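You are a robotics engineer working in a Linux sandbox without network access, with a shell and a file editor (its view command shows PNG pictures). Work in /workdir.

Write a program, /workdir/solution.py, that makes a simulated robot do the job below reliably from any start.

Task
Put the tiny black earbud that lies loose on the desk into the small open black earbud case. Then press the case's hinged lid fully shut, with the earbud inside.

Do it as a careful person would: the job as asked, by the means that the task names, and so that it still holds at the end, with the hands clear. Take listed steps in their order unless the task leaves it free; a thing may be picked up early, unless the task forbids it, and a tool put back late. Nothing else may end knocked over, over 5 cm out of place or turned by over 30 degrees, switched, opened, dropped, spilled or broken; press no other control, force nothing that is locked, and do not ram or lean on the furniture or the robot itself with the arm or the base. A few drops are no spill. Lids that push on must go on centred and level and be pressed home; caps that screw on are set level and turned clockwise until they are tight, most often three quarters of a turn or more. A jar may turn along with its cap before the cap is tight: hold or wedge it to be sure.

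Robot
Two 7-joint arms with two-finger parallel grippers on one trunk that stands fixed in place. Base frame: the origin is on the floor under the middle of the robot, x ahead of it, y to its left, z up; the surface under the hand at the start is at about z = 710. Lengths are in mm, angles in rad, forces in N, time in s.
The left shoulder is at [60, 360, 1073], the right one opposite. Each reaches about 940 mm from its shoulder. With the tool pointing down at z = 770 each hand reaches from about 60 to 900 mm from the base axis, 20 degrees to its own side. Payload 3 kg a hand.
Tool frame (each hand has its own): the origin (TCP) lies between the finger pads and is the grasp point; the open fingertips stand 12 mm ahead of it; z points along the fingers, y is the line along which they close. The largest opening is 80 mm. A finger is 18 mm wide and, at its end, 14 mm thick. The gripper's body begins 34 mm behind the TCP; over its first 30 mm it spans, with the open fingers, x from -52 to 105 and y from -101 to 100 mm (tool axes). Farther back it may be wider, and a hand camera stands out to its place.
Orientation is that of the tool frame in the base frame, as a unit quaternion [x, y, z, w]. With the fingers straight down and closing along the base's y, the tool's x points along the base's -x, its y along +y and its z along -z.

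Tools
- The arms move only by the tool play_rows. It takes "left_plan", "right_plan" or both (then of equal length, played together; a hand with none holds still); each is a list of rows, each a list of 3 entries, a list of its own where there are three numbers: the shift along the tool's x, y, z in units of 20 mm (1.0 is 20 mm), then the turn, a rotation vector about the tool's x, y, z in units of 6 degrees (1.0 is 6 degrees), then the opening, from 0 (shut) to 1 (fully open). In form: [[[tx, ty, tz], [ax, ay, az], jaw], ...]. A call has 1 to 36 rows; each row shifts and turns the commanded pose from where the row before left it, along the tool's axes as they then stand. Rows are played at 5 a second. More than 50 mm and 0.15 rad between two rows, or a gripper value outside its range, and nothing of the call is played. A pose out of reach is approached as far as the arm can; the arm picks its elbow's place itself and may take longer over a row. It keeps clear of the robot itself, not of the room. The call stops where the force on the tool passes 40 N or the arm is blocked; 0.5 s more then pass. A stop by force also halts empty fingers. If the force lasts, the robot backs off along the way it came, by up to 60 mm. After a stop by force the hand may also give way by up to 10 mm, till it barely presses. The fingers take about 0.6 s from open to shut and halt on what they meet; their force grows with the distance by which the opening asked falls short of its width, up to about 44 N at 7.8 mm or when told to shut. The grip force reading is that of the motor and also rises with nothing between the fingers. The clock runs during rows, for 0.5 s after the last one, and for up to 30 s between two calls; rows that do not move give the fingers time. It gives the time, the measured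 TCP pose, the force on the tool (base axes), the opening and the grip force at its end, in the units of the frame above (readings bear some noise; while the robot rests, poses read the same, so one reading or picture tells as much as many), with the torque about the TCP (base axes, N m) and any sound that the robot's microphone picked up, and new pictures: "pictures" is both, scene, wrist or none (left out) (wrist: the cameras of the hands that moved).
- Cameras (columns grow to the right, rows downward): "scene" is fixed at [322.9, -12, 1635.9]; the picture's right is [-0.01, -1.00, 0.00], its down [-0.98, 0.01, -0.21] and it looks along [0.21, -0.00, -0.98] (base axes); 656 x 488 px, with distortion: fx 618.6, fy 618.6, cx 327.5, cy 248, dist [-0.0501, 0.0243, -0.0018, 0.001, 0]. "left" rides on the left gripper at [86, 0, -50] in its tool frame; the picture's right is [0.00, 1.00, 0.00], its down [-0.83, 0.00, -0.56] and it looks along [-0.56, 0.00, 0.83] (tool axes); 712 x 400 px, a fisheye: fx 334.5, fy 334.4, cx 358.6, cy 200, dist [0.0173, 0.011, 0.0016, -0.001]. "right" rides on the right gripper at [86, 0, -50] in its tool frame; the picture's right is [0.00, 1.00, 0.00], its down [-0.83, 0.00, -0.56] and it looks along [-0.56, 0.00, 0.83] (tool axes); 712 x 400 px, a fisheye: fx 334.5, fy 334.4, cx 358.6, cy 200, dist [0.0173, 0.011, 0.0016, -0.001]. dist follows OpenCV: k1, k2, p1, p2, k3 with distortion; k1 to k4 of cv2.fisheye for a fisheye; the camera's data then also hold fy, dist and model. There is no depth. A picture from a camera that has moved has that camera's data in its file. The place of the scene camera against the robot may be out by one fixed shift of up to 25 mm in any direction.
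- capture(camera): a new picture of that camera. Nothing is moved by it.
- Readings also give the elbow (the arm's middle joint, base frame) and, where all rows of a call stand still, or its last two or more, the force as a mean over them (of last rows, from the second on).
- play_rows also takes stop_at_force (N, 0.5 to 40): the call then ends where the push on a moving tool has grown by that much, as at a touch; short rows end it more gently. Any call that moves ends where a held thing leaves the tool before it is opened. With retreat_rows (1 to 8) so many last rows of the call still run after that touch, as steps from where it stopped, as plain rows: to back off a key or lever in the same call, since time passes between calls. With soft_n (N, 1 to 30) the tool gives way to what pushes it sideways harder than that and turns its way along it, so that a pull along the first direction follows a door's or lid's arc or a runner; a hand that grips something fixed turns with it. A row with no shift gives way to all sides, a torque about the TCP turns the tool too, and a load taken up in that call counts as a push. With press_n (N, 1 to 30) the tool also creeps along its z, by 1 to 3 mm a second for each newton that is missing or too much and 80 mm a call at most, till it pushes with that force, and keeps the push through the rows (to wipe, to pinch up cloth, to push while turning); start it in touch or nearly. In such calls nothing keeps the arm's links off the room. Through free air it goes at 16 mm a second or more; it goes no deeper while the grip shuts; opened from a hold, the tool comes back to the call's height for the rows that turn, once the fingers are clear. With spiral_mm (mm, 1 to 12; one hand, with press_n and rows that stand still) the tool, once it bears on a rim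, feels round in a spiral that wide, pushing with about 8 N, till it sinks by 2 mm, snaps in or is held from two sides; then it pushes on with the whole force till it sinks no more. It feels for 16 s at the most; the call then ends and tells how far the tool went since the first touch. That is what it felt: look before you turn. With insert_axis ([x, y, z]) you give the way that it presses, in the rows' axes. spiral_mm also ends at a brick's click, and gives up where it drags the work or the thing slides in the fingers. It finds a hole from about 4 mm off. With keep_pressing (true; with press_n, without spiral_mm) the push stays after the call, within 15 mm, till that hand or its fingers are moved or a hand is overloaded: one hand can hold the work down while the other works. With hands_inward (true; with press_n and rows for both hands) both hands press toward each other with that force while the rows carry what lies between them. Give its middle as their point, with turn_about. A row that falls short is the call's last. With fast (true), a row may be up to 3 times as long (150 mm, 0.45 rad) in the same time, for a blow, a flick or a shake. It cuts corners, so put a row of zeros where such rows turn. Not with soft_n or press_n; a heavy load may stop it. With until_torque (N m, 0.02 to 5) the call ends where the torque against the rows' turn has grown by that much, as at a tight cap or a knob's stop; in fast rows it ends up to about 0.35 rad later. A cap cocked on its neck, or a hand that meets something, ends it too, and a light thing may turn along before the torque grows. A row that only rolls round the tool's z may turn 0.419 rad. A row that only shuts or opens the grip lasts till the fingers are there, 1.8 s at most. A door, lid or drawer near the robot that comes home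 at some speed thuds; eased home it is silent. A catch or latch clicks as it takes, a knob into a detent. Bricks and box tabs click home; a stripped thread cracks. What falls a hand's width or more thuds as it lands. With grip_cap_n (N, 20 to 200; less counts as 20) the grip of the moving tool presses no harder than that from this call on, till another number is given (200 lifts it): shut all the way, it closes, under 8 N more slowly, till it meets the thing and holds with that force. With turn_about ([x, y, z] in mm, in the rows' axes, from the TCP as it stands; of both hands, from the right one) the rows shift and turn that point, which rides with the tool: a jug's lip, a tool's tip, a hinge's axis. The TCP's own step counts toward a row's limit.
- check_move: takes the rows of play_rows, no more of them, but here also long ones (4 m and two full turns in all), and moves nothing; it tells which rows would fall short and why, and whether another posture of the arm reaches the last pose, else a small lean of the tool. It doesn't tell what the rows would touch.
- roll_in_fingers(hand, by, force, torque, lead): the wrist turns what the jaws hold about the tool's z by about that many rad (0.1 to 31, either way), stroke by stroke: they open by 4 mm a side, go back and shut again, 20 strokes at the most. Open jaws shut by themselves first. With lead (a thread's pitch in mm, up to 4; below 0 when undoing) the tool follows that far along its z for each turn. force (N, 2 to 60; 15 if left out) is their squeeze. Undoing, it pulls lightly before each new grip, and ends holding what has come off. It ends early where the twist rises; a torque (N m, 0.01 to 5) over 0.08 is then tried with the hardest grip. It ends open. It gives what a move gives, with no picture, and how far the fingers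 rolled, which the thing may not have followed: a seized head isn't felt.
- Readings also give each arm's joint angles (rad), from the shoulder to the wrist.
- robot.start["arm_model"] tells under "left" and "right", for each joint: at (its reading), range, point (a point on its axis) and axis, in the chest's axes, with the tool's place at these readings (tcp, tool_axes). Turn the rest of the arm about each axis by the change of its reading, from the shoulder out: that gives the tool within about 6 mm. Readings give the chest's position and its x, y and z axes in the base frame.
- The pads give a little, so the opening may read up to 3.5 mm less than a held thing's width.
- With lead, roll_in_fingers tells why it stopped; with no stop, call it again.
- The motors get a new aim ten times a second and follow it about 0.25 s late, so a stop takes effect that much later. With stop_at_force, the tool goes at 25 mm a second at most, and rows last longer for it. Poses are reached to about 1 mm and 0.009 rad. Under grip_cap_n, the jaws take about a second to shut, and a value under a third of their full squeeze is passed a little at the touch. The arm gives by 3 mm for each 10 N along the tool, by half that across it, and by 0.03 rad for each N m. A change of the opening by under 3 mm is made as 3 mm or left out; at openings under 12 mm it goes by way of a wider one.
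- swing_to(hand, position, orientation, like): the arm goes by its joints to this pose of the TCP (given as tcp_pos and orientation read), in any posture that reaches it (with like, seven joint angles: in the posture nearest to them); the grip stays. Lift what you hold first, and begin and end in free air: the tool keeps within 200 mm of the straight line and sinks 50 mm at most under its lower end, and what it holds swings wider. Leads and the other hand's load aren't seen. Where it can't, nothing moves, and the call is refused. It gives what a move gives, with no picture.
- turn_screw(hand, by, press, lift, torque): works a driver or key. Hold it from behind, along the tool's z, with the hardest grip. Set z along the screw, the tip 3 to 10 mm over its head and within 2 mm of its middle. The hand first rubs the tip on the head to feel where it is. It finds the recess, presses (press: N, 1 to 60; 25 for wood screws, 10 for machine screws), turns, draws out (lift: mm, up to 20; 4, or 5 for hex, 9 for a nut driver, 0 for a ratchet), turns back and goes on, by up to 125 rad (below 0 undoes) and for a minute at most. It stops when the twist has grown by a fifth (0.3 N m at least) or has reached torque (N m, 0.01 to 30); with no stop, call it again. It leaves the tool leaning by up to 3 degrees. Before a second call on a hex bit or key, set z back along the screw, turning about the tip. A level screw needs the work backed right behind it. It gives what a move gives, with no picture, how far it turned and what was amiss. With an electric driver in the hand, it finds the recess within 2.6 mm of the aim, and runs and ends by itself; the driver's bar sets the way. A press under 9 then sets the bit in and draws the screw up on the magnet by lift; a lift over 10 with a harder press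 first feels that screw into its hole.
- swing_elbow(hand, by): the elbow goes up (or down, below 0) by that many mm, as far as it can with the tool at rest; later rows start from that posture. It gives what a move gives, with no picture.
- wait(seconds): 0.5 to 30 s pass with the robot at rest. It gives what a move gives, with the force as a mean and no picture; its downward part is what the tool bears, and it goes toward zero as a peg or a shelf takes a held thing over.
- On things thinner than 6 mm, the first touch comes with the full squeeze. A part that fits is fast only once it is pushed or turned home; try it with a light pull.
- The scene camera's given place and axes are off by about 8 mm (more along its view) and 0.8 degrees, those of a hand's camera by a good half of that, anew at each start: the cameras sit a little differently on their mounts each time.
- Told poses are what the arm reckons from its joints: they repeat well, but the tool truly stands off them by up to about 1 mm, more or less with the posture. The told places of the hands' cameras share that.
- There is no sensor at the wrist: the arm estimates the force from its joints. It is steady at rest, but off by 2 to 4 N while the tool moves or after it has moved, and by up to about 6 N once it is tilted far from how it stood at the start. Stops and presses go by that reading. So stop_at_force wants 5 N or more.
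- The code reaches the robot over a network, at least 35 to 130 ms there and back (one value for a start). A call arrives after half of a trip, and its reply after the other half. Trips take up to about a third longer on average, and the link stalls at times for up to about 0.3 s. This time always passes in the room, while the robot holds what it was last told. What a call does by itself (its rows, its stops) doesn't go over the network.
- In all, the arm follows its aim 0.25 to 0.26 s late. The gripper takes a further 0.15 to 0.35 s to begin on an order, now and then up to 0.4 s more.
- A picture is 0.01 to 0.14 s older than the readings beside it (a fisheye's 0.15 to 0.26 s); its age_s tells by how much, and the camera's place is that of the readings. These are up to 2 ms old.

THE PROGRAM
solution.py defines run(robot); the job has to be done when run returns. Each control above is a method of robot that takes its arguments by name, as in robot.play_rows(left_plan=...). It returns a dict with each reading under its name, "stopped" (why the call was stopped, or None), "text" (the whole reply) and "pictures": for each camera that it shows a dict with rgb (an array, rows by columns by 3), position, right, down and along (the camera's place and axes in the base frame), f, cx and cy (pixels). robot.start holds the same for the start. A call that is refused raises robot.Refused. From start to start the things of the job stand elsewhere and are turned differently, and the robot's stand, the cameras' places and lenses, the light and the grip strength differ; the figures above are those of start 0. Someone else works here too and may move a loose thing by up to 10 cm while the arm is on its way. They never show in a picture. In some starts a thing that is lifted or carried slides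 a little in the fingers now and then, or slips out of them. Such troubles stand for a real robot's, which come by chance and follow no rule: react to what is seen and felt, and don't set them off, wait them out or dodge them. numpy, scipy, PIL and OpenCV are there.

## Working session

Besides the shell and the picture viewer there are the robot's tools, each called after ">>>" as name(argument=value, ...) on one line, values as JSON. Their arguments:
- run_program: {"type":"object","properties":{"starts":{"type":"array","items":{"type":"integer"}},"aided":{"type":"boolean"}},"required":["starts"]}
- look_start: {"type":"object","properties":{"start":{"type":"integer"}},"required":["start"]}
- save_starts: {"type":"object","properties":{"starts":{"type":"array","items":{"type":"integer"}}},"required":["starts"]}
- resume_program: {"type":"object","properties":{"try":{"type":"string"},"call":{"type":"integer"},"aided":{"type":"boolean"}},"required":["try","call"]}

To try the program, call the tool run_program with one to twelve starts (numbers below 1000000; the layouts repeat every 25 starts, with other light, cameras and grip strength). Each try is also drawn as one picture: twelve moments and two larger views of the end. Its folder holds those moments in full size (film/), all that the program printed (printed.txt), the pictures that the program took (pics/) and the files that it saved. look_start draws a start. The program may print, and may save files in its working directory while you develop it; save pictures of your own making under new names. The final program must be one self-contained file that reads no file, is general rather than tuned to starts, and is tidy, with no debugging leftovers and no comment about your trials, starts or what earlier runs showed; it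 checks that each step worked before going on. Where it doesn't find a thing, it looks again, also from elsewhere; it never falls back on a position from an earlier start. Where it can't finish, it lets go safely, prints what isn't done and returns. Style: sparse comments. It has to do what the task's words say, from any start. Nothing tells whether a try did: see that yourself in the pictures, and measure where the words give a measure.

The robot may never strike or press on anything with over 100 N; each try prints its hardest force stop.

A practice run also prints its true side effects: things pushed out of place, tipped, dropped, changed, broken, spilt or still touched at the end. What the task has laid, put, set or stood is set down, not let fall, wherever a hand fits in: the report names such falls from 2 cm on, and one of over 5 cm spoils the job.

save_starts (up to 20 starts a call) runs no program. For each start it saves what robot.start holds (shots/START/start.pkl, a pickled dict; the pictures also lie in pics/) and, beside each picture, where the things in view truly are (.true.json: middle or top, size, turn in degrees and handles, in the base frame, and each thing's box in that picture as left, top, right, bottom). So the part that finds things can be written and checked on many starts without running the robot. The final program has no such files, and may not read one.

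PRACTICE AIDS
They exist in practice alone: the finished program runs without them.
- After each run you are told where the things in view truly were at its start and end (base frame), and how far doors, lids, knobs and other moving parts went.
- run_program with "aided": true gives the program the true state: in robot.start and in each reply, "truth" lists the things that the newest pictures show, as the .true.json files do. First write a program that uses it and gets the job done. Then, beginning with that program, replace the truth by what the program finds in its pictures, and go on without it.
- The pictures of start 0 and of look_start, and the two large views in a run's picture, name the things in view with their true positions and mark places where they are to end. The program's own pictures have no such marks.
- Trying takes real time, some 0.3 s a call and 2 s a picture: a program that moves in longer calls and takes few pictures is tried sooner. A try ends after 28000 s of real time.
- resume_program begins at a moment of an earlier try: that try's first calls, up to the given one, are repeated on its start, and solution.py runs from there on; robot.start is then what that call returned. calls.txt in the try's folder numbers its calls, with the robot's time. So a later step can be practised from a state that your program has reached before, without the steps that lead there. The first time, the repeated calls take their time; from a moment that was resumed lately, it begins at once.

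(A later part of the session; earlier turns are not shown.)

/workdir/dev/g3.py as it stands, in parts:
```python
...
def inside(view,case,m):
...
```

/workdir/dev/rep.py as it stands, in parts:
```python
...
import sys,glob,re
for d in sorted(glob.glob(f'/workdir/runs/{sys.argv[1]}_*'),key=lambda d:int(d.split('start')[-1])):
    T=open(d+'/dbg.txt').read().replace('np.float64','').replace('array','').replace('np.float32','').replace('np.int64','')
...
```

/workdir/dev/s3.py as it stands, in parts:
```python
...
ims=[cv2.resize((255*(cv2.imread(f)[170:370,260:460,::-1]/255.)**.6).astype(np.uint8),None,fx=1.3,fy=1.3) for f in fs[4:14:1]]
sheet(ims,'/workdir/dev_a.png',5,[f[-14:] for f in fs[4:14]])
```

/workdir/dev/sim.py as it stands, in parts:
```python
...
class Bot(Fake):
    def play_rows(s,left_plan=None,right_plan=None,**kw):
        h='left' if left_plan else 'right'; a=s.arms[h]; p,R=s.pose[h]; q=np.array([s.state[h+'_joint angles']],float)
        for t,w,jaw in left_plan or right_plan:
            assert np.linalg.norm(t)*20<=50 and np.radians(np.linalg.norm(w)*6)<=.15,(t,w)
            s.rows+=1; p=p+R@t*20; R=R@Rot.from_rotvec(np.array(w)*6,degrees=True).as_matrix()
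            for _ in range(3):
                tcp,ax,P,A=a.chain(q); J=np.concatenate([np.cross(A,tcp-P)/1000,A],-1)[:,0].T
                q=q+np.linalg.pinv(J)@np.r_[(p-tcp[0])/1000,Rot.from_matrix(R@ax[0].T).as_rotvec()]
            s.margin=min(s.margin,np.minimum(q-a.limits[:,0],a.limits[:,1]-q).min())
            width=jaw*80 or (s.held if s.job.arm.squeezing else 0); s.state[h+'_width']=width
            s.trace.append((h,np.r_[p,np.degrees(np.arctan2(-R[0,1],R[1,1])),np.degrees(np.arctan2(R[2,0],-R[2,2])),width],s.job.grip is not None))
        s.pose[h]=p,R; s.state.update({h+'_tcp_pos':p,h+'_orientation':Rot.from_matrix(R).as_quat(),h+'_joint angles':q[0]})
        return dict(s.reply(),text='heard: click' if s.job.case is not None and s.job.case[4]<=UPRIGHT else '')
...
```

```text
truly, at the start (base frame, mm): earbud middle [568.0, 4.0, 716.0], turned -78.0 degrees; earbud case middle [483.0, 115.0, 720.0], turned 179.0 degrees; earbud case lid middle [482.0, 87.0, 747.0], turned to 100.0 degrees (shut 0.0, open 100.0); microphone forearm middle [656.0, 290.0, 884.0], turned to -0.0 degrees (shut -40.0, open 60.0); microphone arm middle [585.0, 296.0, 813.0], turned to 0.0 degrees (shut -50.0, open 15.0); microphone mute button middle [571.0, 190.0, 893.0], slid to -0.0 (shut 0.0, open 2.0); headset middle [650.0, 435.0, 801.0], turned -90.0 degrees; microphone middle [564.0, 174.0, 860.0], turned to -0.0 degrees (shut -10.0, open 45.0); brown phone middle [807.0, -109.0, 828.0], turned 1.0 degrees; small monitor middle [828.0, -368.0, 846.0], turned to -0.0 degrees (shut 0.0, open 20.0); esc key middle [651.0, -244.0, 734.0], slid to -0.0 (shut 0.0, open 3.0); tick key middle [632.0, -244.0, 733.0], slid to -0.0 (shut 0.0, open 3.0); function one key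 middle [651.0, -263.0, 734.0], slid to -0.0 (shut 0.0, open 3.0); one key middle [632.0, -263.0, 733.0], slid to -0.0 (shut 0.0, open 3.0); tab key middle [613.0, -248.0, 732.0], slid to -0.0 (shut 0.0, open 3.0); function two key middle [651.0, -282.0, 734.0], slid to -0.0 (shut 0.0, open 3.0)
truly, at the end (base frame, mm): earbud case middle [482.0, 106.0, 720.0], turned -175.0 degrees; earbud case lid middle [482.0, 106.0, 736.0], turned to -0.0 degrees (shut 0.0, open 100.0); microphone arm middle [585.0, 296.0, 813.0], turned to 0.0 degrees (shut -50.0, open 15.0); microphone mute button middle [571.0, 190.0, 893.0], slid to -0.0 (shut 0.0, open 2.0); microphone forearm middle [656.0, 290.0, 884.0], turned to -0.0 degrees (shut -40.0, open 60.0); aluminium wrist rest middle [493.0, -390.0, 722.0], turned -90.0 degrees; microphone middle [564.0, 174.0, 860.0], turned to -0.0 degrees (shut -10.0, open 45.0); right alt key middle [556.0, -434.0, 729.0], slid to -0.0 (shut 0.0, open 3.0); fn key middle [556.0, -453.0, 729.0], slid to -0.0 (shut 0.0, open 3.0); right ctrl key middle [556.0, -472.0, 729.0], slid to -0.0 (shut 0.0, open 3.0); left key middle [556.0, -491.0, 729.0], slid to -0.0 (shut 0.0, open 3.0); down key middle [556.0, -510.0, 729.0], slid to -0.0 (shut 0.0, open 3.0); space key middle [556.0, -365.0, 729.0], slid to -0.0 (shut 0.0, open 3.0); dot key middle [575.0, -438.0, 730.0], slid to -0.0 (shut 0.0, open 3.0); slash key middle [575.0, -457.0, 730.0], slid to -0.0 (shut 0.0, open 3.0); comma key middle [575.0, -419.0, 730.0], slid to -0.0 (shut 0.0, open 3.0)
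truly, parts that move: earbud case lid turns from 0 (shut) to 100 (open) degrees: 100 at the start, -0 to 100 on the way, -0 at the end; microphone forearm turns from -40 (shut) to 60 (open) degrees: -0 at the start, -0 to -0 on the way, -0 at the end; microphone arm turns from -50 (shut) to 15 (open) degrees: 0 at the start, 0 to 0 on the way, 0 at the end; microphone mute button slides from 0 (shut) to 2 (open) mm: -0 at the start, -0 to -0 on the way, -0 at the end; microphone turns from -10 (shut) to 45 (open) degrees: -0 at the start, -0 to -0 on the way, -0 at the end; small monitor turns from 0 (shut) to 20 (open) degrees: -0 at the start, -0 to -0 on the way, -0 at the end; esc key slides from 0 (shut) to 3 (open) mm: -0 at the start, -0 to -0 on the way, -0 at the end; tick key slides from 0 (shut) to 3 (open) mm: -0 at the start, -0 to -0 on the way, -0 at the end
Done: the earbud is in the case and the lid is shut.

start 204: the program ran to its end; ended at 156 s after 63 calls; force stops 0; side effects: none; picture: runs/030_start204/film.png
truly, at the start (base frame, mm): earbud middle [644.0, -54.0, 716.0], turned 143.0 degrees; earbud case middle [554.0, -12.0, 720.0], turned 176.0 degrees; earbud case lid middle [552.0, -39.0, 747.0], turned to 100.0 degrees (shut 0.0, open 100.0); microphone mute button middle [621.0, 90.0, 893.0], slid to -0.0 (shut 0.0, open 2.0); microphone middle [614.0, 74.0, 860.0], turned to -0.0 degrees (shut -10.0, open 45.0); microphone forearm middle [706.0, 190.0, 884.0], turned to -0.0 degrees (shut -40.0, open 60.0); microphone arm middle [635.0, 196.0, 813.0], turned to 0.0 degrees (shut -50.0, open 15.0); headset middle [700.0, 335.0, 801.0], turned -90.0 degrees; left ctrl key middle [606.0, -346.0, 729.0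], slid to -0.0 (shut 0.0, open 3.0); left shift key middle [625.0, -356.0, 730.0], slid to -0.0 (shut 0.0, open 3.0); sys key middle [606.0, -370.0, 729.0], slid to -0.0 (shut 0.0, open 3.0); caps key middle [644.0, -351.0, 731.0], slid to -0.0 (shut 0.0, open 3.0); left alt key middle [606.0, -393.0, 729.0], slid to -0.0 (shut 0.0, open 3.0); tab key middle [663.0, -348.0, 732.0], slid to -0.0 (shut 0.0, open 3.0); z key middle [625.0, -386.0, 730.0], slid to -0.0 (shut 0.0, open 3.0); a key middle [644.0, -377.0, 731.0], slid to -0.0 (shut 0.0, open 3.0)
truly, at the end (base frame, mm): earbud middle [536.0, -46.0, 720.0], turned 84.0 degrees; earbud case middle [538.0, -41.0, 720.0], turned 170.0 degrees; earbud case lid middle [538.0, -41.0, 736.0], turned to -0.0 degrees (shut 0.0, open 100.0); aluminium wrist rest middle [543.0, -490.0, 722.0], turned -90.0 degrees; space key middle [606.0, -465.0, 729.0], slid to -0.0 (shut 0.0, open 3.0); left alt key middle [606.0, -393.0, 729.0], slid to -0.0 (shut 0.0, open 3.0); sys key middle [606.0, -370.0, 729.0], slid to -0.0 (shut 0.0, open 3.0); v key middle [625.0, -443.0, 730.0], slid to -0.0 (shut 0.0, open 3.0); c key middle [625.0, -424.0, 730.0], slid to -0.0 (shut 0.0, open 3.0); b key middle [625.0, -462.0, 730.0], slid to -0.0 (shut 0.0, open 3.0); left ctrl key middle [606.0, -346.0, 729.0], slid to -0.0 (shut 0.0, open 3.0); right alt key middle [606.0, -534.0, 729.0], slid to -0.0 (shut 0.0, open 3.0); x key middle [625.0, -405.0, 730.0], slid to -0.0 (shut 0.0, open 3.0); n key middle [625.0, -481.0, 730.0], slid to -0.0 (shut 0.0, open 3.0); z key middle [625.0, -386.0, 730.0], slid to -0.0 (shut 0.0, open 3.0); m key middle [625.0, -500.0, 730.0], slid to -0.0 (shut 0.0, open 3.0)
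truly, parts that move: earbud case lid turns from 0 (shut) to 100 (open) degrees: 100 at the start, -0 to 100 on the way, -0 at the end; microphone mute button slides from 0 (shut) to 2 (open) mm: -0 at the start, -0 to -0 on the way, -0 at the end; microphone turns from -10 (shut) to 45 (open) degrees: -0 at the start, -0 to -0 on the way, -0 at the end; microphone forearm turns from -40 (shut) to 60 (open) degrees: -0 at the start, -0 to -0 on the way, -0 at the end; microphone arm turns from -50 (shut) to 15 (open) degrees: 0 at the start, 0 to 0 on the way, 0 at the end; left ctrl key slides from 0 (shut) to 3 (open) mm: -0 at the start, -0 to -0 on the way, -0 at the end; left shift key slides from 0 (shut) to 3 (open) mm: -0 at the start, -0 to -0 on the way, -0 at the end; sys key slides from 0 (shut) to 3 (open) mm: -0 at the start, -0 to -0 on the way, -0 at the end
Done: the earbud is in the case and the lid is shut.

start 205: the program ran to its end; ended at 276 s after 108 calls; force stops 0; side effects: none; picture: runs/030_start205/film.png
truly, at the start (base frame, mm): earbud middle [822.0, 67.0, 716.0], turned -27.0 degrees; earbud case middle [846.0, -5.0, 720.0], turned 106.0 degrees; earbud case lid middle [820.0, -13.0, 747.0], turned to 100.0 degrees (shut 0.0, open 100.0); left ctrl key middle [856.0, -296.0, 729.0], slid to -0.0 (shut 0.0, open 3.0); sys key middle [856.0, -320.0, 729.0], slid to -0.0 (shut 0.0, open 3.0); aluminium wrist rest middle [793.0, -440.0, 722.0], turned -90.0 degrees; left alt key middle [856.0, -344.0, 729.0], slid to -0.0 (shut 0.0, open 3.0); left shift key middle [875.0, -306.0, 730.0], slid to -0.0 (shut 0.0, open 3.0); z key middle [875.0, -336.0, 730.0], slid to -0.0 (shut 0.0, open 3.0); x key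 middle [875.0, -355.0, 730.0], slid to -0.0 (shut 0.0, open 3.0); microphone mute button middle [871.0, 140.0, 893.0], slid to -0.0 (shut 0.0, open 2.0); space key middle [856.0, -415.0, 729.0], slid to -0.0 (shut 0.0, open 3.0); c key middle [875.0, -374.0, 730.0], slid to -0.0 (shut 0.0, open 3.0); caps key middle [894.0, -301.0, 731.0], slid to -0.0 (shut 0.0, open 3.0); a key middle [894.0, -327.0, 731.0], slid to -0.0 (shut 0.0, open 3.0); v key middle [875.0, -393.0, 730.0], slid to -0.0 (shut 0.0, open 3.0)
truly, at the end (base frame, mm): earbud case middle [818.0, -6.0, 720.0], turned 96.0 degrees; earbud case lid middle [818.0, -6.0, 736.0], turned to -0.0 degrees (shut 0.0, open 100.0)
truly, parts that move: earbud case lid turns from 0 (shut) to 100 (open) degrees: 100 at the start, -0 to 100 on the way, -0 at the end; left ctrl key slides from 0 (shut) to 3 (open) mm: -0 at the start, -0 to -0 on the way, -0 at the end; sys key slides from 0 (shut) to 3 (open) mm: -0 at the start, -0 to -0 on the way, -0 at the end; left alt key slides from 0 (shut) to 3 (open) mm: -0 at the start, -0 to -0 on the way, -0 at the end; left shift key slides from 0 (shut) to 3 (open) mm: -0 at the start, -0 to -0 on the way, -0 at the end; z key slides from 0 (shut) to 3 (open) mm: -0 at the start, -0 to -0 on the way, -0 at the end; x key slides from 0 (shut) to 3 (open) mm: -0 at the start, -0 to -0 on the way, -0 at the end; microphone mute button slides from 0 (shut) to 2 (open) mm: -0 at the start, -0 to -0 on the way, -0 at the end
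Done: the earbud is in the case and the lid is shut.

start 206: the program ran to its end; ended at 228 s after 100 calls; force stops 0; side effects: none; picture: runs/030_start206/film.png
truly, at the start (base frame, mm): earbud middle [524.0, 9.0, 716.0], turned 24.0 degrees; earbud case middle [476.0, 72.0, 720.0], turned 16.0 degrees; earbud case lid middle [469.0, 98.0, 747.0], turned to 100.0 degrees (shut 0.0, open 100.0); microphone mute button middle [571.0, 191.0, 893.0], slid to -0.0 (shut 0.0, open 2.0); microphone middle [564.0, 174.0, 860.0], turned to -0.0 degrees (shut -10.0, open 45.0); microphone arm middle [585.0, 296.0, 813.0], turned to 0.0 degrees (shut -50.0, open 15.0); microphone forearm middle [656.0, 290.0, 884.0], turned to -0.0 degrees (shut -40.0, open 60.0); headset middle [650.0, 435.0, 801.0], turned -90.0 degrees; brown phone middle [807.0, -109.0, 828.0], turned 1.0 degrees; tick key middle [632.0, -243.0, 733.0], slid to -0.0 (shut 0.0, open 3.0); tab key middle [613.0, -248.0, 732.0], slid to -0.0 (shut 0.0, open 3.0); caps key middle [594.0, -251.0, 731.0], slid to -0.0 (shut 0.0, open 3.0); esc key middle [651.0, -243.0, 734.0], slid to -0.0 (shut 0.0, open 3.0); left ctrl key middle [556.0, -246.0, 729.0], slid to -0.0 (shut 0.0, open 3.0); left shift key middle [575.0, -255.0, 730.0], slid to -0.0 (shut 0.0, open 3.0); one key middle [632.0, -262.0, 733.0], slid to -0.0 (shut 0.0, open 3.0)
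truly, at the end (base frame, mm): earbud middle [455.0, 75.0, 721.0], turned 15.0 degrees; earbud case middle [476.0, 72.0, 720.0], turned 16.0 degrees; earbud case lid middle [476.0, 72.0, 736.0], turned to -0.0 degrees (shut 0.0, open 100.0); microphone arm middle [585.0, 296.0, 813.0], turned to 0.0 degrees (shut -50.0, open 15.0); microphone mute button middle [571.0, 191.0, 893.0], slid to -0.0 (shut 0.0, open 2.0); microphone forearm middle [656.0, 290.0, 884.0], turned to -0.0 degrees (shut -40.0, open 60.0); aluminium wrist rest middle [493.0, -390.0, 722.0], turned -90.0 degrees; microphone middle [564.0, 174.0, 860.0], turned to -0.0 degrees (shut -10.0, open 45.0); right alt key middle [556.0, -433.0, 729.0], slid to -0.0 (shut 0.0, open 3.0); fn key middle [556.0, -452.0, 729.0], slid to -0.0 (shut 0.0, open 3.0); right ctrl key middle [556.0, -471.0, 729.0], slid to -0.0 (shut 0.0, open 3.0); left key middle [556.0, -490.0, 729.0], slid to -0.0 (shut 0.0, open 3.0); down key middle [556.0, -509.0, 729.0], slid to -0.0 (shut 0.0, open 3.0); space key middle [556.0, -365.0, 729.0], slid to -0.0 (shut 0.0, open 3.0); dot key middle [575.0, -438.0, 730.0], slid to -0.0 (shut 0.0, open 3.0); slash key middle [575.0, -457.0, 730.0], slid to -0.0 (shut 0.0, open 3.0)
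truly, parts that move: earbud case lid turns from 0 (shut) to 100 (open) degrees: 100 at the start, -0 to 100 on the way, -0 at the end; microphone mute button slides from 0 (shut) to 2 (open) mm: -0 at the start, -0 to -0 on the way, -0 at the end; microphone turns from -10 (shut) to 45 (open) degrees: -0 at the start, -0 to -0 on the way, -0 at the end; microphone arm turns from -50 (shut) to 15 (open) degrees: 0 at the start, 0 to 0 on the way, 0 at the end; microphone forearm turns from -40 (shut) to 60 (open) degrees: -0 at the start, -0 to -0 on the way, -0 at the end; tick key slides from 0 (shut) to 3 (open) mm: -0 at the start, -0 to -0 on the way, -0 at the end; tab key slides from 0 (shut) to 3 (open) mm: -0 at the start, -0 to -0 on the way, -0 at the end; caps key slides from 0 (shut) to 3 (open) mm: -0 at the start, -0 to -0 on the way, -0 at the end
Trying again: the case is not seen where it was.
Done: the earbud is in the case and the lid is shut.

start 207: the program ran to its end; ended at 156 s after 61 calls; force stops 0; side effects: none; picture: runs/030_start207/film.png
truly, at the start (base frame, mm): earbud middle [683.0, 115.0, 716.0], turned -28.0 degrees; earbud case middle [608.0, 5.0, 720.0], turned -133.0 degrees; earbud case lid middle [628.0, -14.0, 747.0], turned to 100.0 degrees (shut 0.0, open 100.0); microphone mute button middle [571.0, 190.0, 893.0], slid to -0.0 (shut 0.0, open 2.0); microphone middle [564.0, 174.0, 860.0], turned to -0.0 degrees (shut -10.0, open 45.0); tick key middle [632.0, -244.0, 733.0], slid to -0.0 (shut 0.0, open 3.0); esc key middle [651.0, -244.0, 734.0], slid to -0.0 (shut 0.0, open 3.0); tab key middle [613.0, -248.0, 732.0], slid to -0.0 (shut 0.0, open 3.0); one key middle [632.0, -263.0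, 733.0], slid to -0.0 (shut 0.0, open 3.0); microphone forearm middle [656.0, 290.0, 884.0], turned to -0.0 degrees (shut -40.0, open 60.0); function one key middle [651.0, -263.0, 734.0], slid to -0.0 (shut 0.0, open 3.0); caps key middle [594.0, -251.0, 731.0], slid to -0.0 (shut 0.0, open 3.0); q key middle [613.0, -272.0, 732.0], slid to -0.0 (shut 0.0, open 3.0); two key middle [632.0, -282.0, 733.0], slid to -0.0 (shut 0.0, open 3.0); function two key middle [651.0, -282.0, 734.0], slid to -0.0 (shut 0.0, open 3.0); left shift key middle [575.0, -255.0, 730.0], slid to -0.0 (shut 0.0, open 3.0)
truly, at the end (base frame, mm): earbud case middle [616.0, -3.0, 720.0], turned -132.0 degrees; earbud case lid middle [616.0, -3.0, 736.0], turned to -0.0 degrees (shut 0.0, open 100.0); microphone arm middle [585.0, 296.0, 813.0], turned to 0.0 degrees (shut -50.0, open 15.0); microphone mute button middle [571.0, 190.0, 893.0], slid to -0.0 (shut 0.0, open 2.0); microphone forearm middle [656.0, 290.0, 884.0], turned to -0.0 degrees (shut -40.0, open 60.0); aluminium wrist rest middle [493.0, -390.0, 722.0], turned -90.0 degrees; microphone middle [564.0, 174.0, 860.0], turned to -0.0 degrees (shut -10.0, open 45.0); right alt key middle [556.0, -434.0, 729.0], slid to -0.0 (shut 0.0, open 3.0); fn key middle [556.0, -453.0, 729.0], slid to -0.0 (shut 0.0, open 3.0); right ctrl key middle [556.0, -472.0, 729.0], slid to -0.0 (shut 0.0, open 3.0); left key middle [556.0, -491.0, 729.0], slid to -0.0 (shut 0.0, open 3.0); down key middle [556.0, -510.0, 729.0], slid to -0.0 (shut 0.0, open 3.0); space key middle [556.0, -365.0, 729.0], slid to -0.0 (shut 0.0, open 3.0); dot key middle [575.0, -438.0, 730.0], slid to -0.0 (shut 0.0, open 3.0); slash key middle [575.0, -457.0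, 730.0], slid to -0.0 (shut 0.0, open 3.0); comma key middle [575.0, -419.0, 730.0], slid to -0.0 (shut 0.0, open 3.0)
truly, parts that move: earbud case lid turns from 0 (shut) to 100 (open) degrees: 100 at the start, -0 to 100 on the way, -0 at the end; microphone mute button slides from 0 (shut) to 2 (open) mm: -0 at the start, -0 to -0 on the way, -0 at the end; microphone turns from -10 (shut) to 45 (open) degrees: -0 at the start, -0 to -0 on the way, -0 at the end; tick key slides from 0 (shut) to 3 (open) mm: -0 at the start, -0 to -0 on the way, -0 at the end; esc key slides from 0 (shut) to 3 (open) mm: -0 at the start, -0 to -0 on the way, -0 at the end; tab key slides from 0 (shut) to 3 (open) mm: -0 at the start, -0 to -0 on the way, -0 at the end; one key slides from 0 (shut) to 3 (open) mm: -0 at the start, -0 to -0 on the way, -0 at the end; microphone forearm turns from -40 (shut) to 60 (open) degrees: -0 at the start, -0 to -0 on the way, -0 at the end
Done: the earbud is in the case and the lid is shut.

start 208: the program ran to its end; ended at 209 s after 77 calls; force stops 0; side effects: none; picture: runs/030_start208/film.png
truly, at the start (base frame, mm): earbud middle [696.0, -9.0, 716.0], turned -33.0 degrees; earbud case middle [595.0, 70.0, 720.0], turned 139.0 degrees; earbud case lid middle [577.0, 49.0, 747.0], turned to 100.0 degrees (shut 0.0, open 100.0); microphone mute button middle [621.0, 140.0, 893.0], slid to -0.0 (shut 0.0, open 2.0); microphone middle [614.0, 124.0, 860.0], turned to -0.0 degrees (shut -10.0, open 45.0); microphone forearm middle [706.0, 240.0, 884.0], turned to -0.0 degrees (shut -40.0, open 60.0); microphone arm middle [635.0, 246.0, 813.0], turned to 0.0 degrees (shut -50.0, open 15.0); left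 ctrl key middle [606.0, -296.0, 729.0], slid to -0.0 (shut 0.0, open 3.0); left shift key middle [625.0, -306.0, 730.0], slid to -0.0 (shut 0.0, open 3.0); caps key middle [644.0, -301.0, 731.0], slid to -0.0 (shut 0.0, open 3.0); tab key middle [663.0, -298.0, 732.0], slid to -0.0 (shut 0.0, open 3.0); brown phone middle [857.0, -159.0, 828.0], turned 1.0 degrees; tick key middle [682.0, -294.0, 733.0], slid to -0.0 (shut 0.0, open 3.0); sys key middle [606.0, -320.0, 729.0], slid to -0.0 (shut 0.0, open 3.0); esc key middle [701.0, -294.0, 734.0], slid to -0.0 (shut 0.0, open 3.0); a key middle [644.0, -327.0, 731.0], slid to -0.0 (shut 0.0, open 3.0)
truly, at the end (base frame, mm): earbud case middle [618.0, 43.0, 720.0], turned 139.0 degrees; earbud case lid middle [618.0, 43.0, 736.0], turned to 0.2 degrees (shut 0.0, open 100.0); aluminium wrist rest middle [543.0, -440.0, 722.0], turned -90.0 degrees; microphone arm middle [635.0, 246.0, 813.0], turned to 0.0 degrees (shut -50.0, open 15.0); space key middle [606.0, -415.0, 729.0], slid to -0.0 (shut 0.0, open 3.0); right alt key middle [606.0, -484.0, 729.0], slid to -0.0 (shut 0.0, open 3.0); fn key middle [606.0, -503.0, 729.0], slid to -0.0 (shut 0.0, open 3.0); right ctrl key middle [606.0, -522.0, 729.0], slid to -0.0 (shut 0.0, open 3.0); n key middle [625.0, -431.0, 730.0], slid to -0.0 (shut 0.0, open 3.0); m key middle [625.0, -450.0, 730.0], slid to -0.0 (shut 0.0, open 3.0); microphone mute button middle [621.0, 140.0, 893.0], slid to -0.0 (shut 0.0, open 2.0); microphone forearm middle [706.0, 240.0, 884.0], turned to -0.0 degrees (shut -40.0, open 60.0); b key middle [625.0, -412.0, 730.0], slid to -0.0 (shut 0.0, open 3.0); comma key middle [625.0, -469.0, 730.0], slid to -0.0 (shut 0.0, open 3.0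); left alt key middle [606.0, -343.0, 729.0], slid to -0.0 (shut 0.0, open 3.0); v key middle [625.0, -393.0, 730.0], slid to -0.0 (shut 0.0, open 3.0)
truly, parts that move: earbud case lid turns from 0 (shut) to 100 (open) degrees: 100 at the start, -0 to 100 on the way, 0.2 at the end; microphone mute button slides from 0 (shut) to 2 (open) mm: -0 at the start, -0 to -0 on the way, -0 at the end; microphone turns from -10 (shut) to 45 (open) degrees: -0 at the start, -0 to -0 on the way, -0 at the end; microphone forearm turns from -40 (shut) to 60 (open) degrees: -0 at the start, -0 to -0 on the way, -0 at the end; microphone arm turns from -50 (shut) to 15 (open) degrees: 0 at the start, 0 to 0 on the way, 0 at the end; left ctrl key slides from 0 (shut) to 3 (open) mm: -0 at the start, -0 to -0 on the way, -0 at the end; left shift key slides from 0 (shut) to 3 (open) mm: -0 at the start, -0 to -0 on the way, -0 at the end; caps key slides from 0 (shut) to 3 (open) mm: -0 at the start, -0 to -0 on the way, -0 at the end
Done: the earbud is in the case and the lid is shut.

start 209: the program ran to its end; ended at 165 s after 70 calls; force stops 0; side effects: none; picture: runs/030_start209/film.png
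truly, at the start (base frame, mm): earbud middle [567.0, 13.0, 716.0], turned -142.0 degrees; earbud case middle [473.0, 2.0, 720.0], turned 171.0 degrees; earbud case lid middle [469.0, -25.0, 747.0], turned to 100.0 degrees (shut 0.0, open 100.0); microphone forearm middle [556.0, 240.0, 884.0], turned to -0.0 degrees (shut -40.0, open 60.0); microphone mute button middle [471.0, 140.0, 893.0], slid to -0.0 (shut 0.0, open 2.0); microphone middle [464.0, 124.0, 860.0], turned to -0.0 degrees (shut -10.0, open 45.0); microphone arm middle [485.0, 246.0, 813.0], turned to 0.0 degrees (shut -50.0, open 15.0); lantern dial middle [872.0, 199.0, 848.0], turned to 120.0 degrees (shut 0.0, open 180.0); steel tumbler middle [661.0, 6.0, 796.0], turned -90.0 degrees; lantern handle middle [872.0, 199.0, 836.0], turned to 0.0 degrees (shut -80.0, open 80.0); caps key middle [494.0, -301.0, 731.0], slid to -0.0 (shut 0.0, open 3.0); left ctrl key middle [456.0, -296.0, 729.0], slid to -0.0 (shut 0.0, open 3.0); tab key middle [513.0, -298.0, 732.0], slid to -0.0 (shut 0.0, open 3.0); headset middle [550.0, 385.0, 801.0], turned -90.0 degrees; left shift key middle [475.0, -305.0, 730.0], slid to -0.0 (shut 0.0, open 3.0); tick key middle [532.0, -294.0, 733.0], slid to -0.0 (shut 0.0, open 3.0)
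truly, at the end (base frame, mm): earbud middle [481.0, -10.0, 720.0], turned -94.0 degrees; earbud case middle [473.0, -4.0, 720.0], turned 177.0 degrees; earbud case lid middle [473.0, -4.0, 736.0], turned to -0.0 degrees (shut 0.0, open 100.0); microphone forearm middle [556.0, 240.0, 884.0], turned to -0.0 degrees (shut -40.0, open 60.0); microphone arm middle [485.0, 246.0, 813.0], turned to 0.0 degrees (shut -50.0, open 15.0); headset middle [550.0, 385.0, 801.0], turned -90.0 degrees; space key middle [456.0, -415.0, 729.0], slid to -0.0 (shut 0.0, open 3.0); aluminium wrist rest middle [393.0, -440.0, 722.0], turned -90.0 degrees; right alt key middle [456.0, -484.0, 729.0], slid to -0.0 (shut 0.0, open 3.0); n key middle [475.0, -431.0, 730.0], slid to -0.0 (shut 0.0, open 3.0); m key middle [475.0, -450.0, 730.0], slid to -0.0 (shut 0.0, open 3.0); b key middle [475.0, -412.0, 730.0], slid to -0.0 (shut 0.0, open 3.0); comma key middle [475.0, -469.0, 730.0], slid to -0.0 (shut 0.0, open 3.0); fn key middle [456.0, -503.0, 729.0], slid to -0.0 (shut 0.0, open 3.0); microphone mute button middle [471.0, 140.0, 893.0], slid to -0.0 (shut 0.0, open 2.0); v key middle [475.0, -393.0, 730.0], slid to -0.0 (shut 0.0, open 3.0)
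truly, parts that move: earbud case lid turns from 0 (shut) to 100 (open) degrees: 100 at the start, -0 to 100 on the way, -0 at the end; microphone forearm turns from -40 (shut) to 60 (open) degrees: -0 at the start, -0 to -0 on the way, -0 at the end; microphone mute button slides from 0 (shut) to 2 (open) mm: -0 at the start, -0 to -0 on the way, -0 at the end; microphone turns from -10 (shut) to 45 (open) degrees: -0 at the start, -0 to -0 on the way, -0 at the end; microphone arm turns from -50 (shut) to 15 (open) degrees: 0 at the start, 0 to 0 on the way, 0 at the end; lantern dial turns from 0 (shut) to 180 (open) degrees: 120 at the start, 120 to 120 on the way, 120 at the end; lantern handle turns from -80 (shut) to 80 (open) degrees: 0 at the start, 0 to 0 on the way, 0 at the end; caps key slides from 0 (shut) to 3 (open) mm: -0 at the start, -0 to -0 on the way, -0 at the end
Done: the earbud is in the case and the lid is shut.

start 210: the program ran to its end; ended at 105 s after 46 calls; force stops 0; side effects: none; picture: runs/030_start210/film.png
truly, at the start (base frame, mm): earbud middle [515.0, -61.0, 716.0], turned -140.0 degrees; earbud case middle [425.0, 32.0, 720.0], turned -34.0 degrees; earbud case lid middle [440.0, 54.0, 747.0], turned to 100.0 degrees (shut 0.0, open 100.0); microphone forearm middle [606.0, 240.0, 884.0], turned to -0.0 degrees (shut -40.0, open 60.0); microphone arm middle [535.0, 246.0, 813.0], turned to 0.0 degrees (shut -50.0, open 15.0); microphone mute button middle [521.0, 140.0, 893.0], slid to -0.0 (shut 0.0, open 2.0); microphone middle [514.0, 124.0, 860.0], turned to -0.0 degrees (shut -10.0, open 45.0); headset middle [600.0, 385.0, 801.0], turned -90.0 degrees; brown phone middle [757.0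, -159.0, 828.0], turned 1.0 degrees; esc key middle [601.0, -294.0, 734.0], slid to -0.0 (shut 0.0, open 3.0); tick key middle [582.0, -294.0, 733.0], slid to -0.0 (shut 0.0, open 3.0); tab key middle [563.0, -298.0, 732.0], slid to -0.0 (shut 0.0, open 3.0); steel tumbler middle [711.0, 6.0, 796.0], turned -90.0 degrees; caps key middle [544.0, -301.0, 731.0], slid to -0.0 (shut 0.0, open 3.0); function one key middle [601.0, -313.0, 734.0], slid to -0.0 (shut 0.0, open 3.0); one key middle [582.0, -313.0, 733.0], slid to -0.0 (shut 0.0, open 3.0)
truly, at the end (base frame, mm): earbud case middle [431.0, 39.0, 720.0], turned -34.0 degrees; earbud case lid middle [431.0, 39.0, 736.0], turned to 0.1 degrees (shut 0.0, open 100.0); microphone forearm middle [606.0, 240.0, 884.0], turned to -0.0 degrees (shut -40.0, open 60.0); microphone arm middle [535.0, 246.0, 813.0], turned to 0.0 degrees (shut -50.0, open 15.0); aluminium wrist rest middle [443.0, -440.0, 722.0], turned -90.0 degrees; space key middle [506.0, -415.0, 729.0], slid to -0.0 (shut 0.0, open 3.0); right alt key middle [506.0, -484.0, 729.0], slid to -0.0 (shut 0.0, open 3.0); headset middle [600.0, 385.0, 801.0], turned -90.0 degrees; fn key middle [506.0, -503.0, 729.0], slid to -0.0 (shut 0.0, open 3.0); n key middle [525.0, -431.0, 730.0], slid to -0.0 (shut 0.0, open 3.0); m key middle [525.0, -450.0, 730.0], slid to -0.0 (shut 0.0, open 3.0); b key middle [525.0, -412.0, 730.0], slid to -0.0 (shut 0.0, open 3.0); comma key middle [525.0, -469.0, 730.0], slid to -0.0 (shut 0.0, open 3.0); microphone mute button middle [521.0, 140.0, 893.0], slid to -0.0 (shut 0.0, open 2.0); v key middle [525.0, -393.0, 730.0], slid to -0.0 (shut 0.0, open 3.0); dot key middle [525.0, -488.0, 730.0], slid to -0.0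 (shut 0.0, open 3.0)
truly, parts that move: earbud case lid turns from 0 (shut) to 100 (open) degrees: 100 at the start, 0.1 to 100 on the way, 0.1 at the end; microphone forearm turns from -40 (shut) to 60 (open) degrees: -0 at the start, -0 to -0 on the way, -0 at the end; microphone arm turns from -50 (shut) to 15 (open) degrees: 0 at the start, 0 to 0 on the way, 0 at the end; microphone mute button slides from 0 (shut) to 2 (open) mm: -0 at the start, -0 to -0 on the way, -0 at the end; microphone turns from -10 (shut) to 45 (open) degrees: -0 at the start, -0 to -0 on the way, -0 at the end; esc key slides from 0 (shut) to 3 (open) mm: -0 at the start, -0 to -0 on the way, -0 at the end; tick key slides from 0 (shut) to 3 (open) mm: -0 at the start, -0 to -0 on the way, -0 at the end; tab key slides from 0 (shut) to 3 (open) mm: -0 at the start, -0 to -0 on the way, -0 at the end
Done: the earbud is in the case and the lid is shut.

start 211: the program ran to its end; ended at 210 s after 76 calls; force stops 0; side effects: none; picture: runs/030_start211/film.png
truly, at the start (base frame, mm): earbud middle [605.0, -28.0, 716.0], turned -177.0 degrees; earbud case middle [525.0, 127.0, 720.0], turned -171.0 degrees; earbud case lid middle [529.0, 100.0, 747.0], turned to 100.0 degrees (shut 0.0, open 100.0); microphone forearm middle [656.0, 240.0, 884.0], turned to -0.0 degrees (shut -40.0, open 60.0); microphone arm middle [585.0, 246.0, 813.0], turned to 0.0 degrees (shut -50.0, open 15.0); microphone mute button middle [571.0, 140.0, 893.0], slid to -0.0 (shut 0.0, open 2.0); microphone middle [564.0, 124.0, 860.0], turned to -0.0 degrees (shut -10.0, open 45.0); headset middle [650.0, 385.0, 801.0], turned -90.0 degrees; steel tumbler middle [761.0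, 6.0, 796.0], turned -90.0 degrees; left ctrl key middle [556.0, -296.0, 729.0], slid to -0.0 (shut 0.0, open 3.0); brown phone middle [807.0, -159.0, 828.0], turned 1.0 degrees; left shift key middle [575.0, -305.0, 730.0], slid to -0.0 (shut 0.0, open 3.0); caps key middle [594.0, -301.0, 731.0], slid to -0.0 (shut 0.0, open 3.0); sys key middle [556.0, -320.0, 729.0], slid to -0.0 (shut 0.0, open 3.0); tab key middle [613.0, -298.0, 732.0], slid to -0.0 (shut 0.0, open 3.0); tick key middle [632.0, -294.0, 733.0], slid to -0.0 (shut 0.0, open 3.0)
truly, at the end (base frame, mm): earbud case middle [500.0, 126.0, 720.0], turned -154.0 degrees; earbud case lid middle [500.0, 126.0, 736.0], turned to -0.0 degrees (shut 0.0, open 100.0); aluminium wrist rest middle [493.0, -440.0, 722.0], turned -90.0 degrees; microphone arm middle [585.0, 246.0, 813.0], turned to 0.0 degrees (shut -50.0, open 15.0); microphone forearm middle [656.0, 240.0, 884.0], turned to -0.0 degrees (shut -40.0, open 60.0); space key middle [556.0, -415.0, 729.0], slid to -0.0 (shut 0.0, open 3.0); right alt key middle [556.0, -484.0, 729.0], slid to -0.0 (shut 0.0, open 3.0); fn key middle [556.0, -503.0, 729.0], slid to -0.0 (shut 0.0, open 3.0); n key middle [575.0, -431.0, 730.0], slid to -0.0 (shut 0.0, open 3.0); m key middle [575.0, -450.0, 730.0], slid to -0.0 (shut 0.0, open 3.0); right ctrl key middle [556.0, -522.0, 729.0], slid to -0.0 (shut 0.0, open 3.0); b key middle [575.0, -412.0, 730.0], slid to -0.0 (shut 0.0, open 3.0); comma key middle [575.0, -469.0, 730.0], slid to -0.0 (shut 0.0, open 3.0); microphone mute button middle [571.0, 140.0, 893.0], slid to -0.0 (shut 0.0, open 2.0); v key middle [575.0, -393.0, 730.0], slid to -0.0 (shut 0.0, open 3.0); dot key middle [575.0, -488.0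, 730.0], slid to -0.0 (shut 0.0, open 3.0)
truly, parts that move: earbud case lid turns from 0 (shut) to 100 (open) degrees: 100 at the start, -0 to 100 on the way, -0 at the end; microphone forearm turns from -40 (shut) to 60 (open) degrees: -0 at the start, -0 to -0 on the way, -0 at the end; microphone arm turns from -50 (shut) to 15 (open) degrees: 0 at the start, 0 to 0 on the way, 0 at the end; microphone mute button slides from 0 (shut) to 2 (open) mm: -0 at the start, -0 to -0 on the way, -0 at the end; microphone turns from -10 (shut) to 45 (open) degrees: -0 at the start, -0 to -0 on the way, -0 at the end; left ctrl key slides from 0 (shut) to 3 (open) mm: -0 at the start, -0 to -0 on the way, -0 at the end; left shift key slides from 0 (shut) to 3 (open) mm: -0 at the start, -0 to -0 on the way, -0 at the end; caps key slides from 0 (shut) to 3 (open) mm: -0 at the start, -0 to -0 on the way, -0 at the end
Done: the earbud is in the case and the lid is shut.
```

```bash
cd /workdir; cut -c1-110 runs/030_start206/calls.txt | awk 'NR>0' | sed 's/play_rows/pr/' | paste - - | cut -c1-200 | head -60; ls runs/030_start206/pics/*.png | xargs -n1 basename | tr '\n' ' '; cat runs/030_start206/pics/006_right.json | head -c 700
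```

```text
1 3.0 s pr	2 5.1 s pr
3 8.1 s pr	4 9.1 s wait
5 9.1 s capture	6 14.9 s pr
7 16.0 s wait	8 16.0 s capture
9 19.5 s pr	10 20.6 s wait
11 20.6 s capture	12 24.9 s pr
13 25.9 s wait	14 26.0 s capture
15 48.8 s pr	16 49.8 s wait
17 49.9 s capture	18 50.9 s pr
19 52.8 s pr	20 57.4 s pr
21 58.9 s pr	22 59.9 s wait
23 60.0 s capture	24 62.5 s pr
25 63.6 s wait	26 63.6 s capture
27 64.8 s wait	28 65.7 s pr
29 67.5 s pr	30 68.5 s wait
31 68.6 s capture	32 76.5 s pr
33 77.5 s wait	34 77.6 s capture
35 78.7 s pr	36 79.9 s pr
37 81.6 s pr	38 82.9 s pr
39 87.0 s pr	40 88.0 s wait
41 88.1 s capture	42 92.9 s pr
43 94.0 s wait	44 94.0 s capture
45 101.2 s pr	46 102.2 s wait
47 102.3 s capture	48 107.0 s pr
49 108.1 s wait	50 108.1 s capture
51 113.3 s pr	52 114.3 s wait
53 114.4 s capture	54 120.8 s pr
55 121.9 s wait	56 121.9 s capture
57 126.2 s pr	58 127.3 s wait
59 127.3 s capture	60 133.6 s pr
61 134.6 s wait	62 134.7 s capture
63 141.2 s pr	64 142.2 s wait
65 142.3 s capture	66 143.3 s pr
67 145.3 s pr	68 147.1 s pr
69 148.4 s pr	70 149.7 s pr
71 151.1 s pr	72 152.4 s pr
73 160.0 s pr	74 161.1 s pr
75 166.6 s pr	76 167.6 s wait
77 167.7 s capture	78 175.1 s pr
79 176.1 s wait	80 176.1 s capture
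81 177.2 s pr	82 182.7 s pr
83 184.1 s pr	84 188.7 s pr
85 189.8 s wait	86 189.8 s capture
87 201.0 s pr	88 202.0 s wait
89 202.0 s capture	90 203.1 s pr
91 205.6 s pr	92 209.8 s pr
93 212.7 s pr	94 213.8 s pr
95 215.8 s pr	96 217.7 s pr
97 219.7 s pr	98 220.8 s wait
99 220.8 s capture	100 228.2 s pr
000_left.png 000_right.png 000_scene.png 006_right.png 010_right.png 014_right.png 018_right.png 022_right.png 029_right.png 033_right.png 039_right.png 043_right.png 052_right.png 056_right.png 060_right.png 064_right.png 068_right.png 072_right.png 076_right.png 080_right.png 084_right.png 098_right.png 102_right.png 109_right.png 113_right.png 124_right.png {"position": [418.5, -213.1, 1167.5], "right": [-1.0, 0.0009, -0.0037], "down": [-0.0001, 0.9696, 0.2445], "along": [0.0039, 0.2445, -0.9696], "f": 334.5, "cx": 358.6, "cy": 200.0, "fy": 334.4, "dist": [0.0173, 0.011, 0.0016, -0.001], "model": "fisheye", "age_s": 0.176}
```

```bash
cd /workdir; cat > dev/mont.py <<'E'
"""Montage of a run's wrist pictures: python dev/mont.py RUN first last cols"""
import sys,glob,cv2,numpy as np,os
d=f'/workdir/runs/{sys.argv[1]}'; a,b,c=map(int,sys.argv[2:5])
fs=[f for f in sorted(glob.glob(d+'/pics/*.png')) if a<=int(os.path.basename(f)[:3])<=b and 'scene' not in f]
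ims=[]
for f in fs:
    im=cv2.imread(f)[40:360,170:550].copy(); im=(255*(im/255)**.7).astype(np.uint8); cv2.putText(im,os.path.basename(f)[:5],(4,18),0,.6,(0,0,255),2); ims.append(im)
ims+=[0*ims[0]]*(-len(ims)%c)
cv2.imwrite('/workdir/dev_a.png',np.vstack([np.hstack(ims[i:i+c]) for i in range(0,len(ims),c)]))
E
python dev/mont.py 030_start206 18 124 5
```

```text
(no output)
```

View /workdir/dev_a.png

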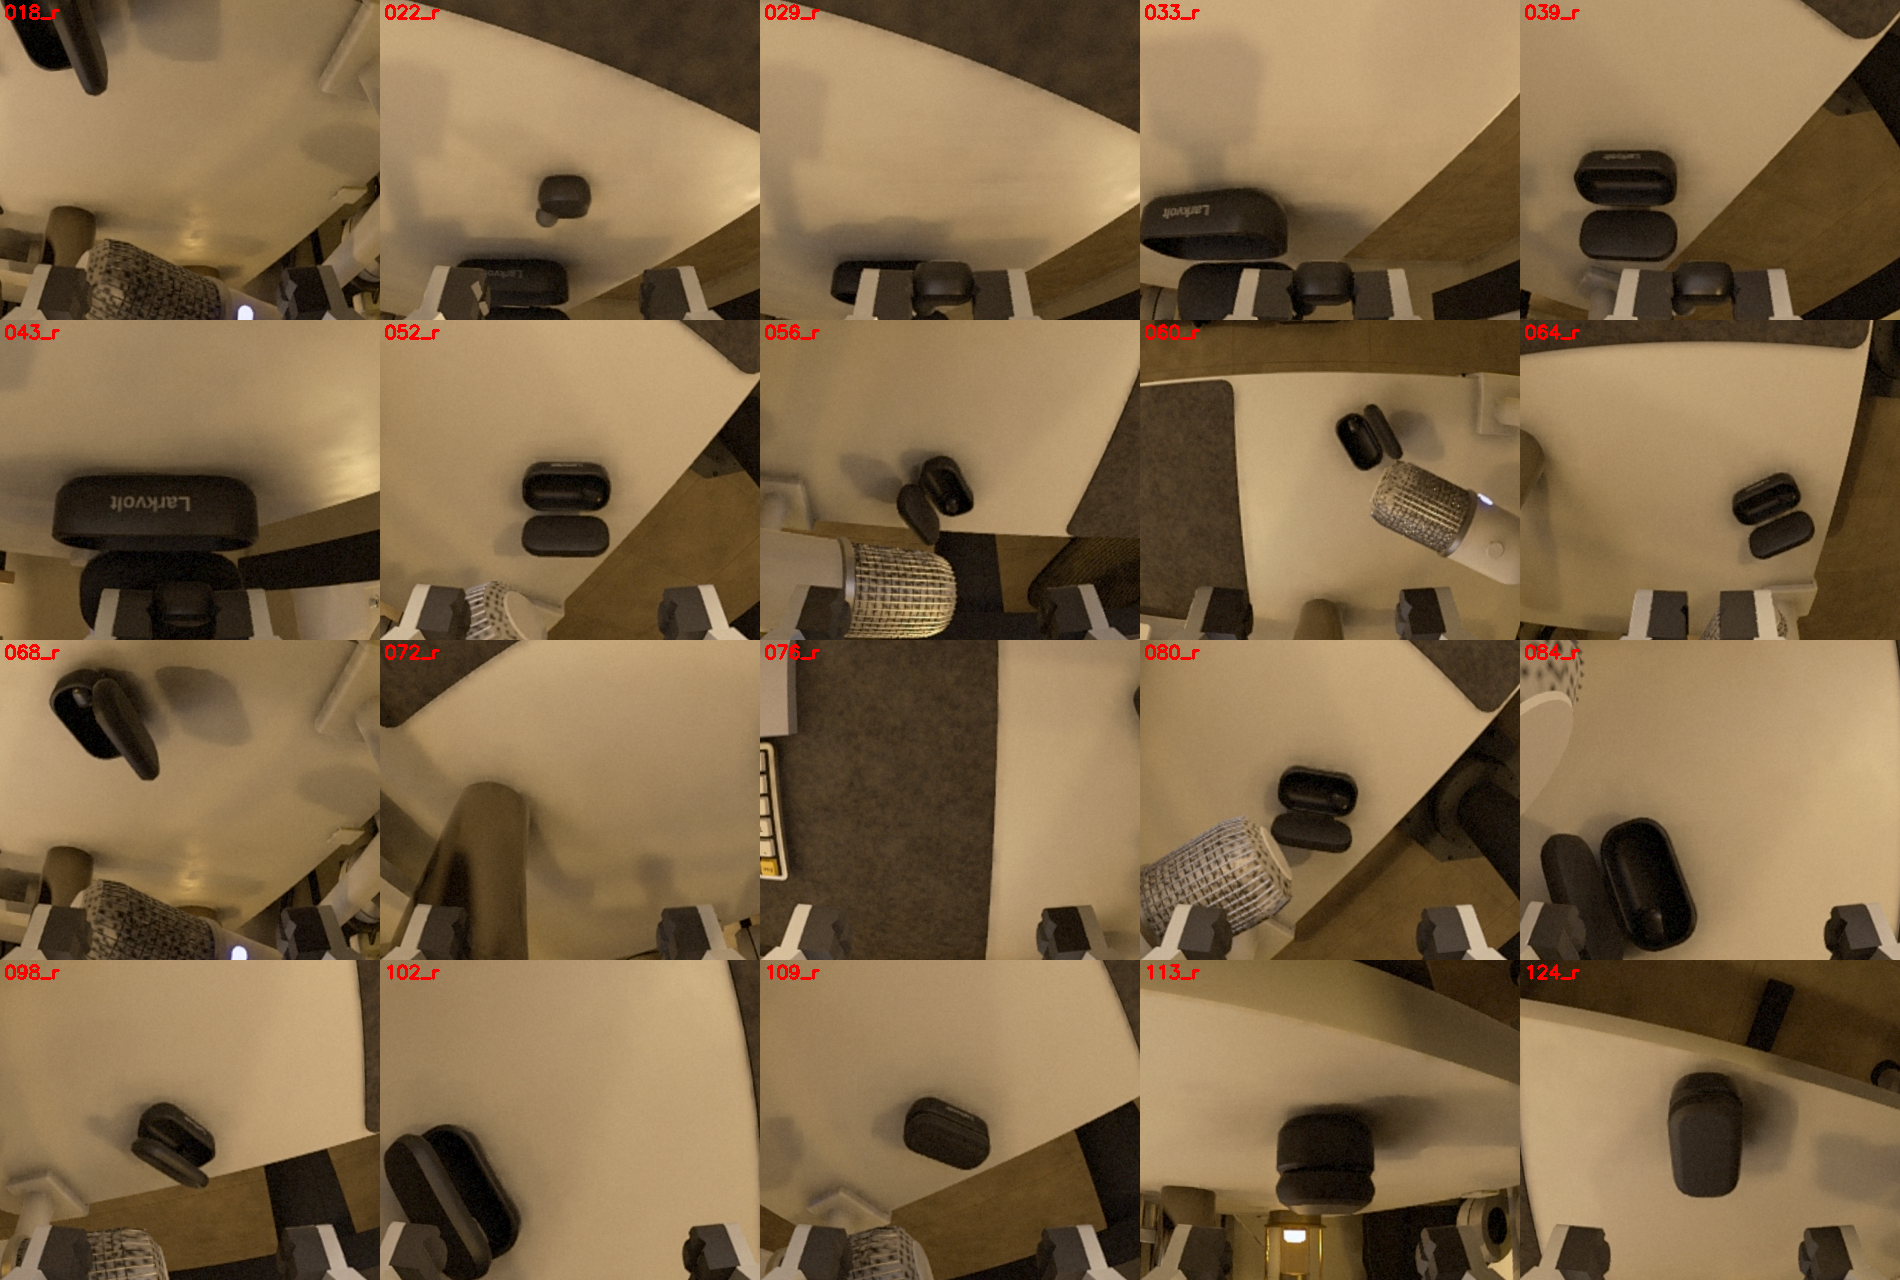

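```bash
cd /workdir; python dev/mont.py 030_start202 14 200 6; python - <<'E'
import cv2
im=cv2.imread('/workdir/dev_a.png'); cv2.imwrite('/workdir/dev_a.png',cv2.resize(im,None,fx=.7,fy=.7,interpolation=cv2.INTER_AREA))
E
```

```text
(no output)
```

View /workdir/dev_a.png

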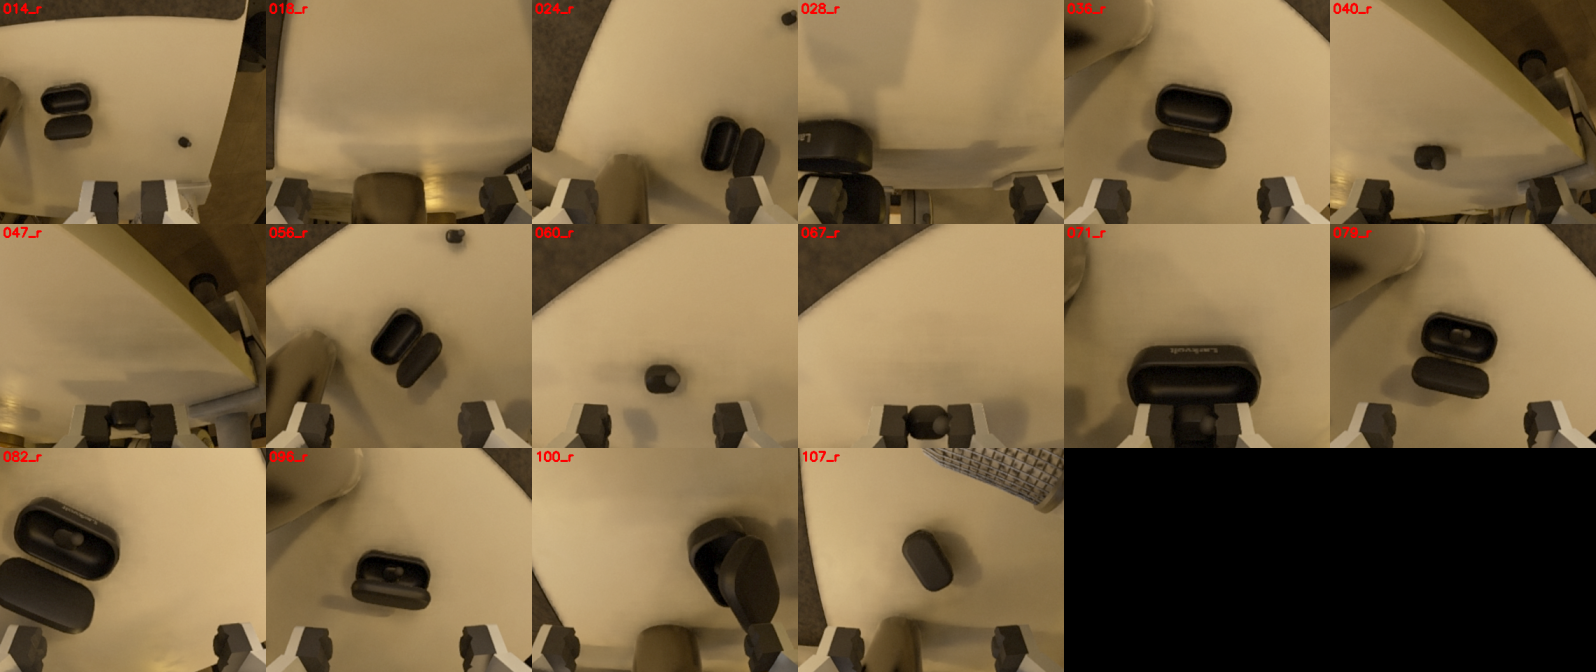

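```bash
cd /workdir; cat > dev/inside.py <<'E'
"""For each run: the two wrist pictures round the first lid stroke, and the last. python dev/inside.py 030"""
import sys,glob,cv2,numpy as np,os
ims=[]
for d in sorted(glob.glob(f'/workdir/runs/{sys.argv[1]}_*')):
    fs=[f for f in sorted(glob.glob(d+'/pics/*.png')) if 'scene' not in f and int(os.path.basename(f)[:3])]
    n=np.array([int(os.path.basename(f)[:3]) for f in fs]); k=int(np.argmax(np.diff(n)))
    for f in fs[k-1],fs[-1]:
        im=cv2.imread(f)[130:270,285:435].copy(); im=(255*(im/255)**.55).astype(np.uint8); im=cv2.resize(im,None,fx=1.4,fy=1.4,interpolation=cv2.INTER_CUBIC)
        cv2.putText(im,d.split('start')[-1]+' '+os.path.basename(f)[:3],(4,16),0,.5,(0,0,255),1); ims.append(im)
c=8; ims+=[0*ims[0]]*(-len(ims)%c)
cv2.imwrite('/workdir/dev_a.png',np.vstack([np.hstack(ims[i:i+c]) for i in range(0,len(ims),c)]))
E
python dev/inside.py 030
```

```text
(no output)
```

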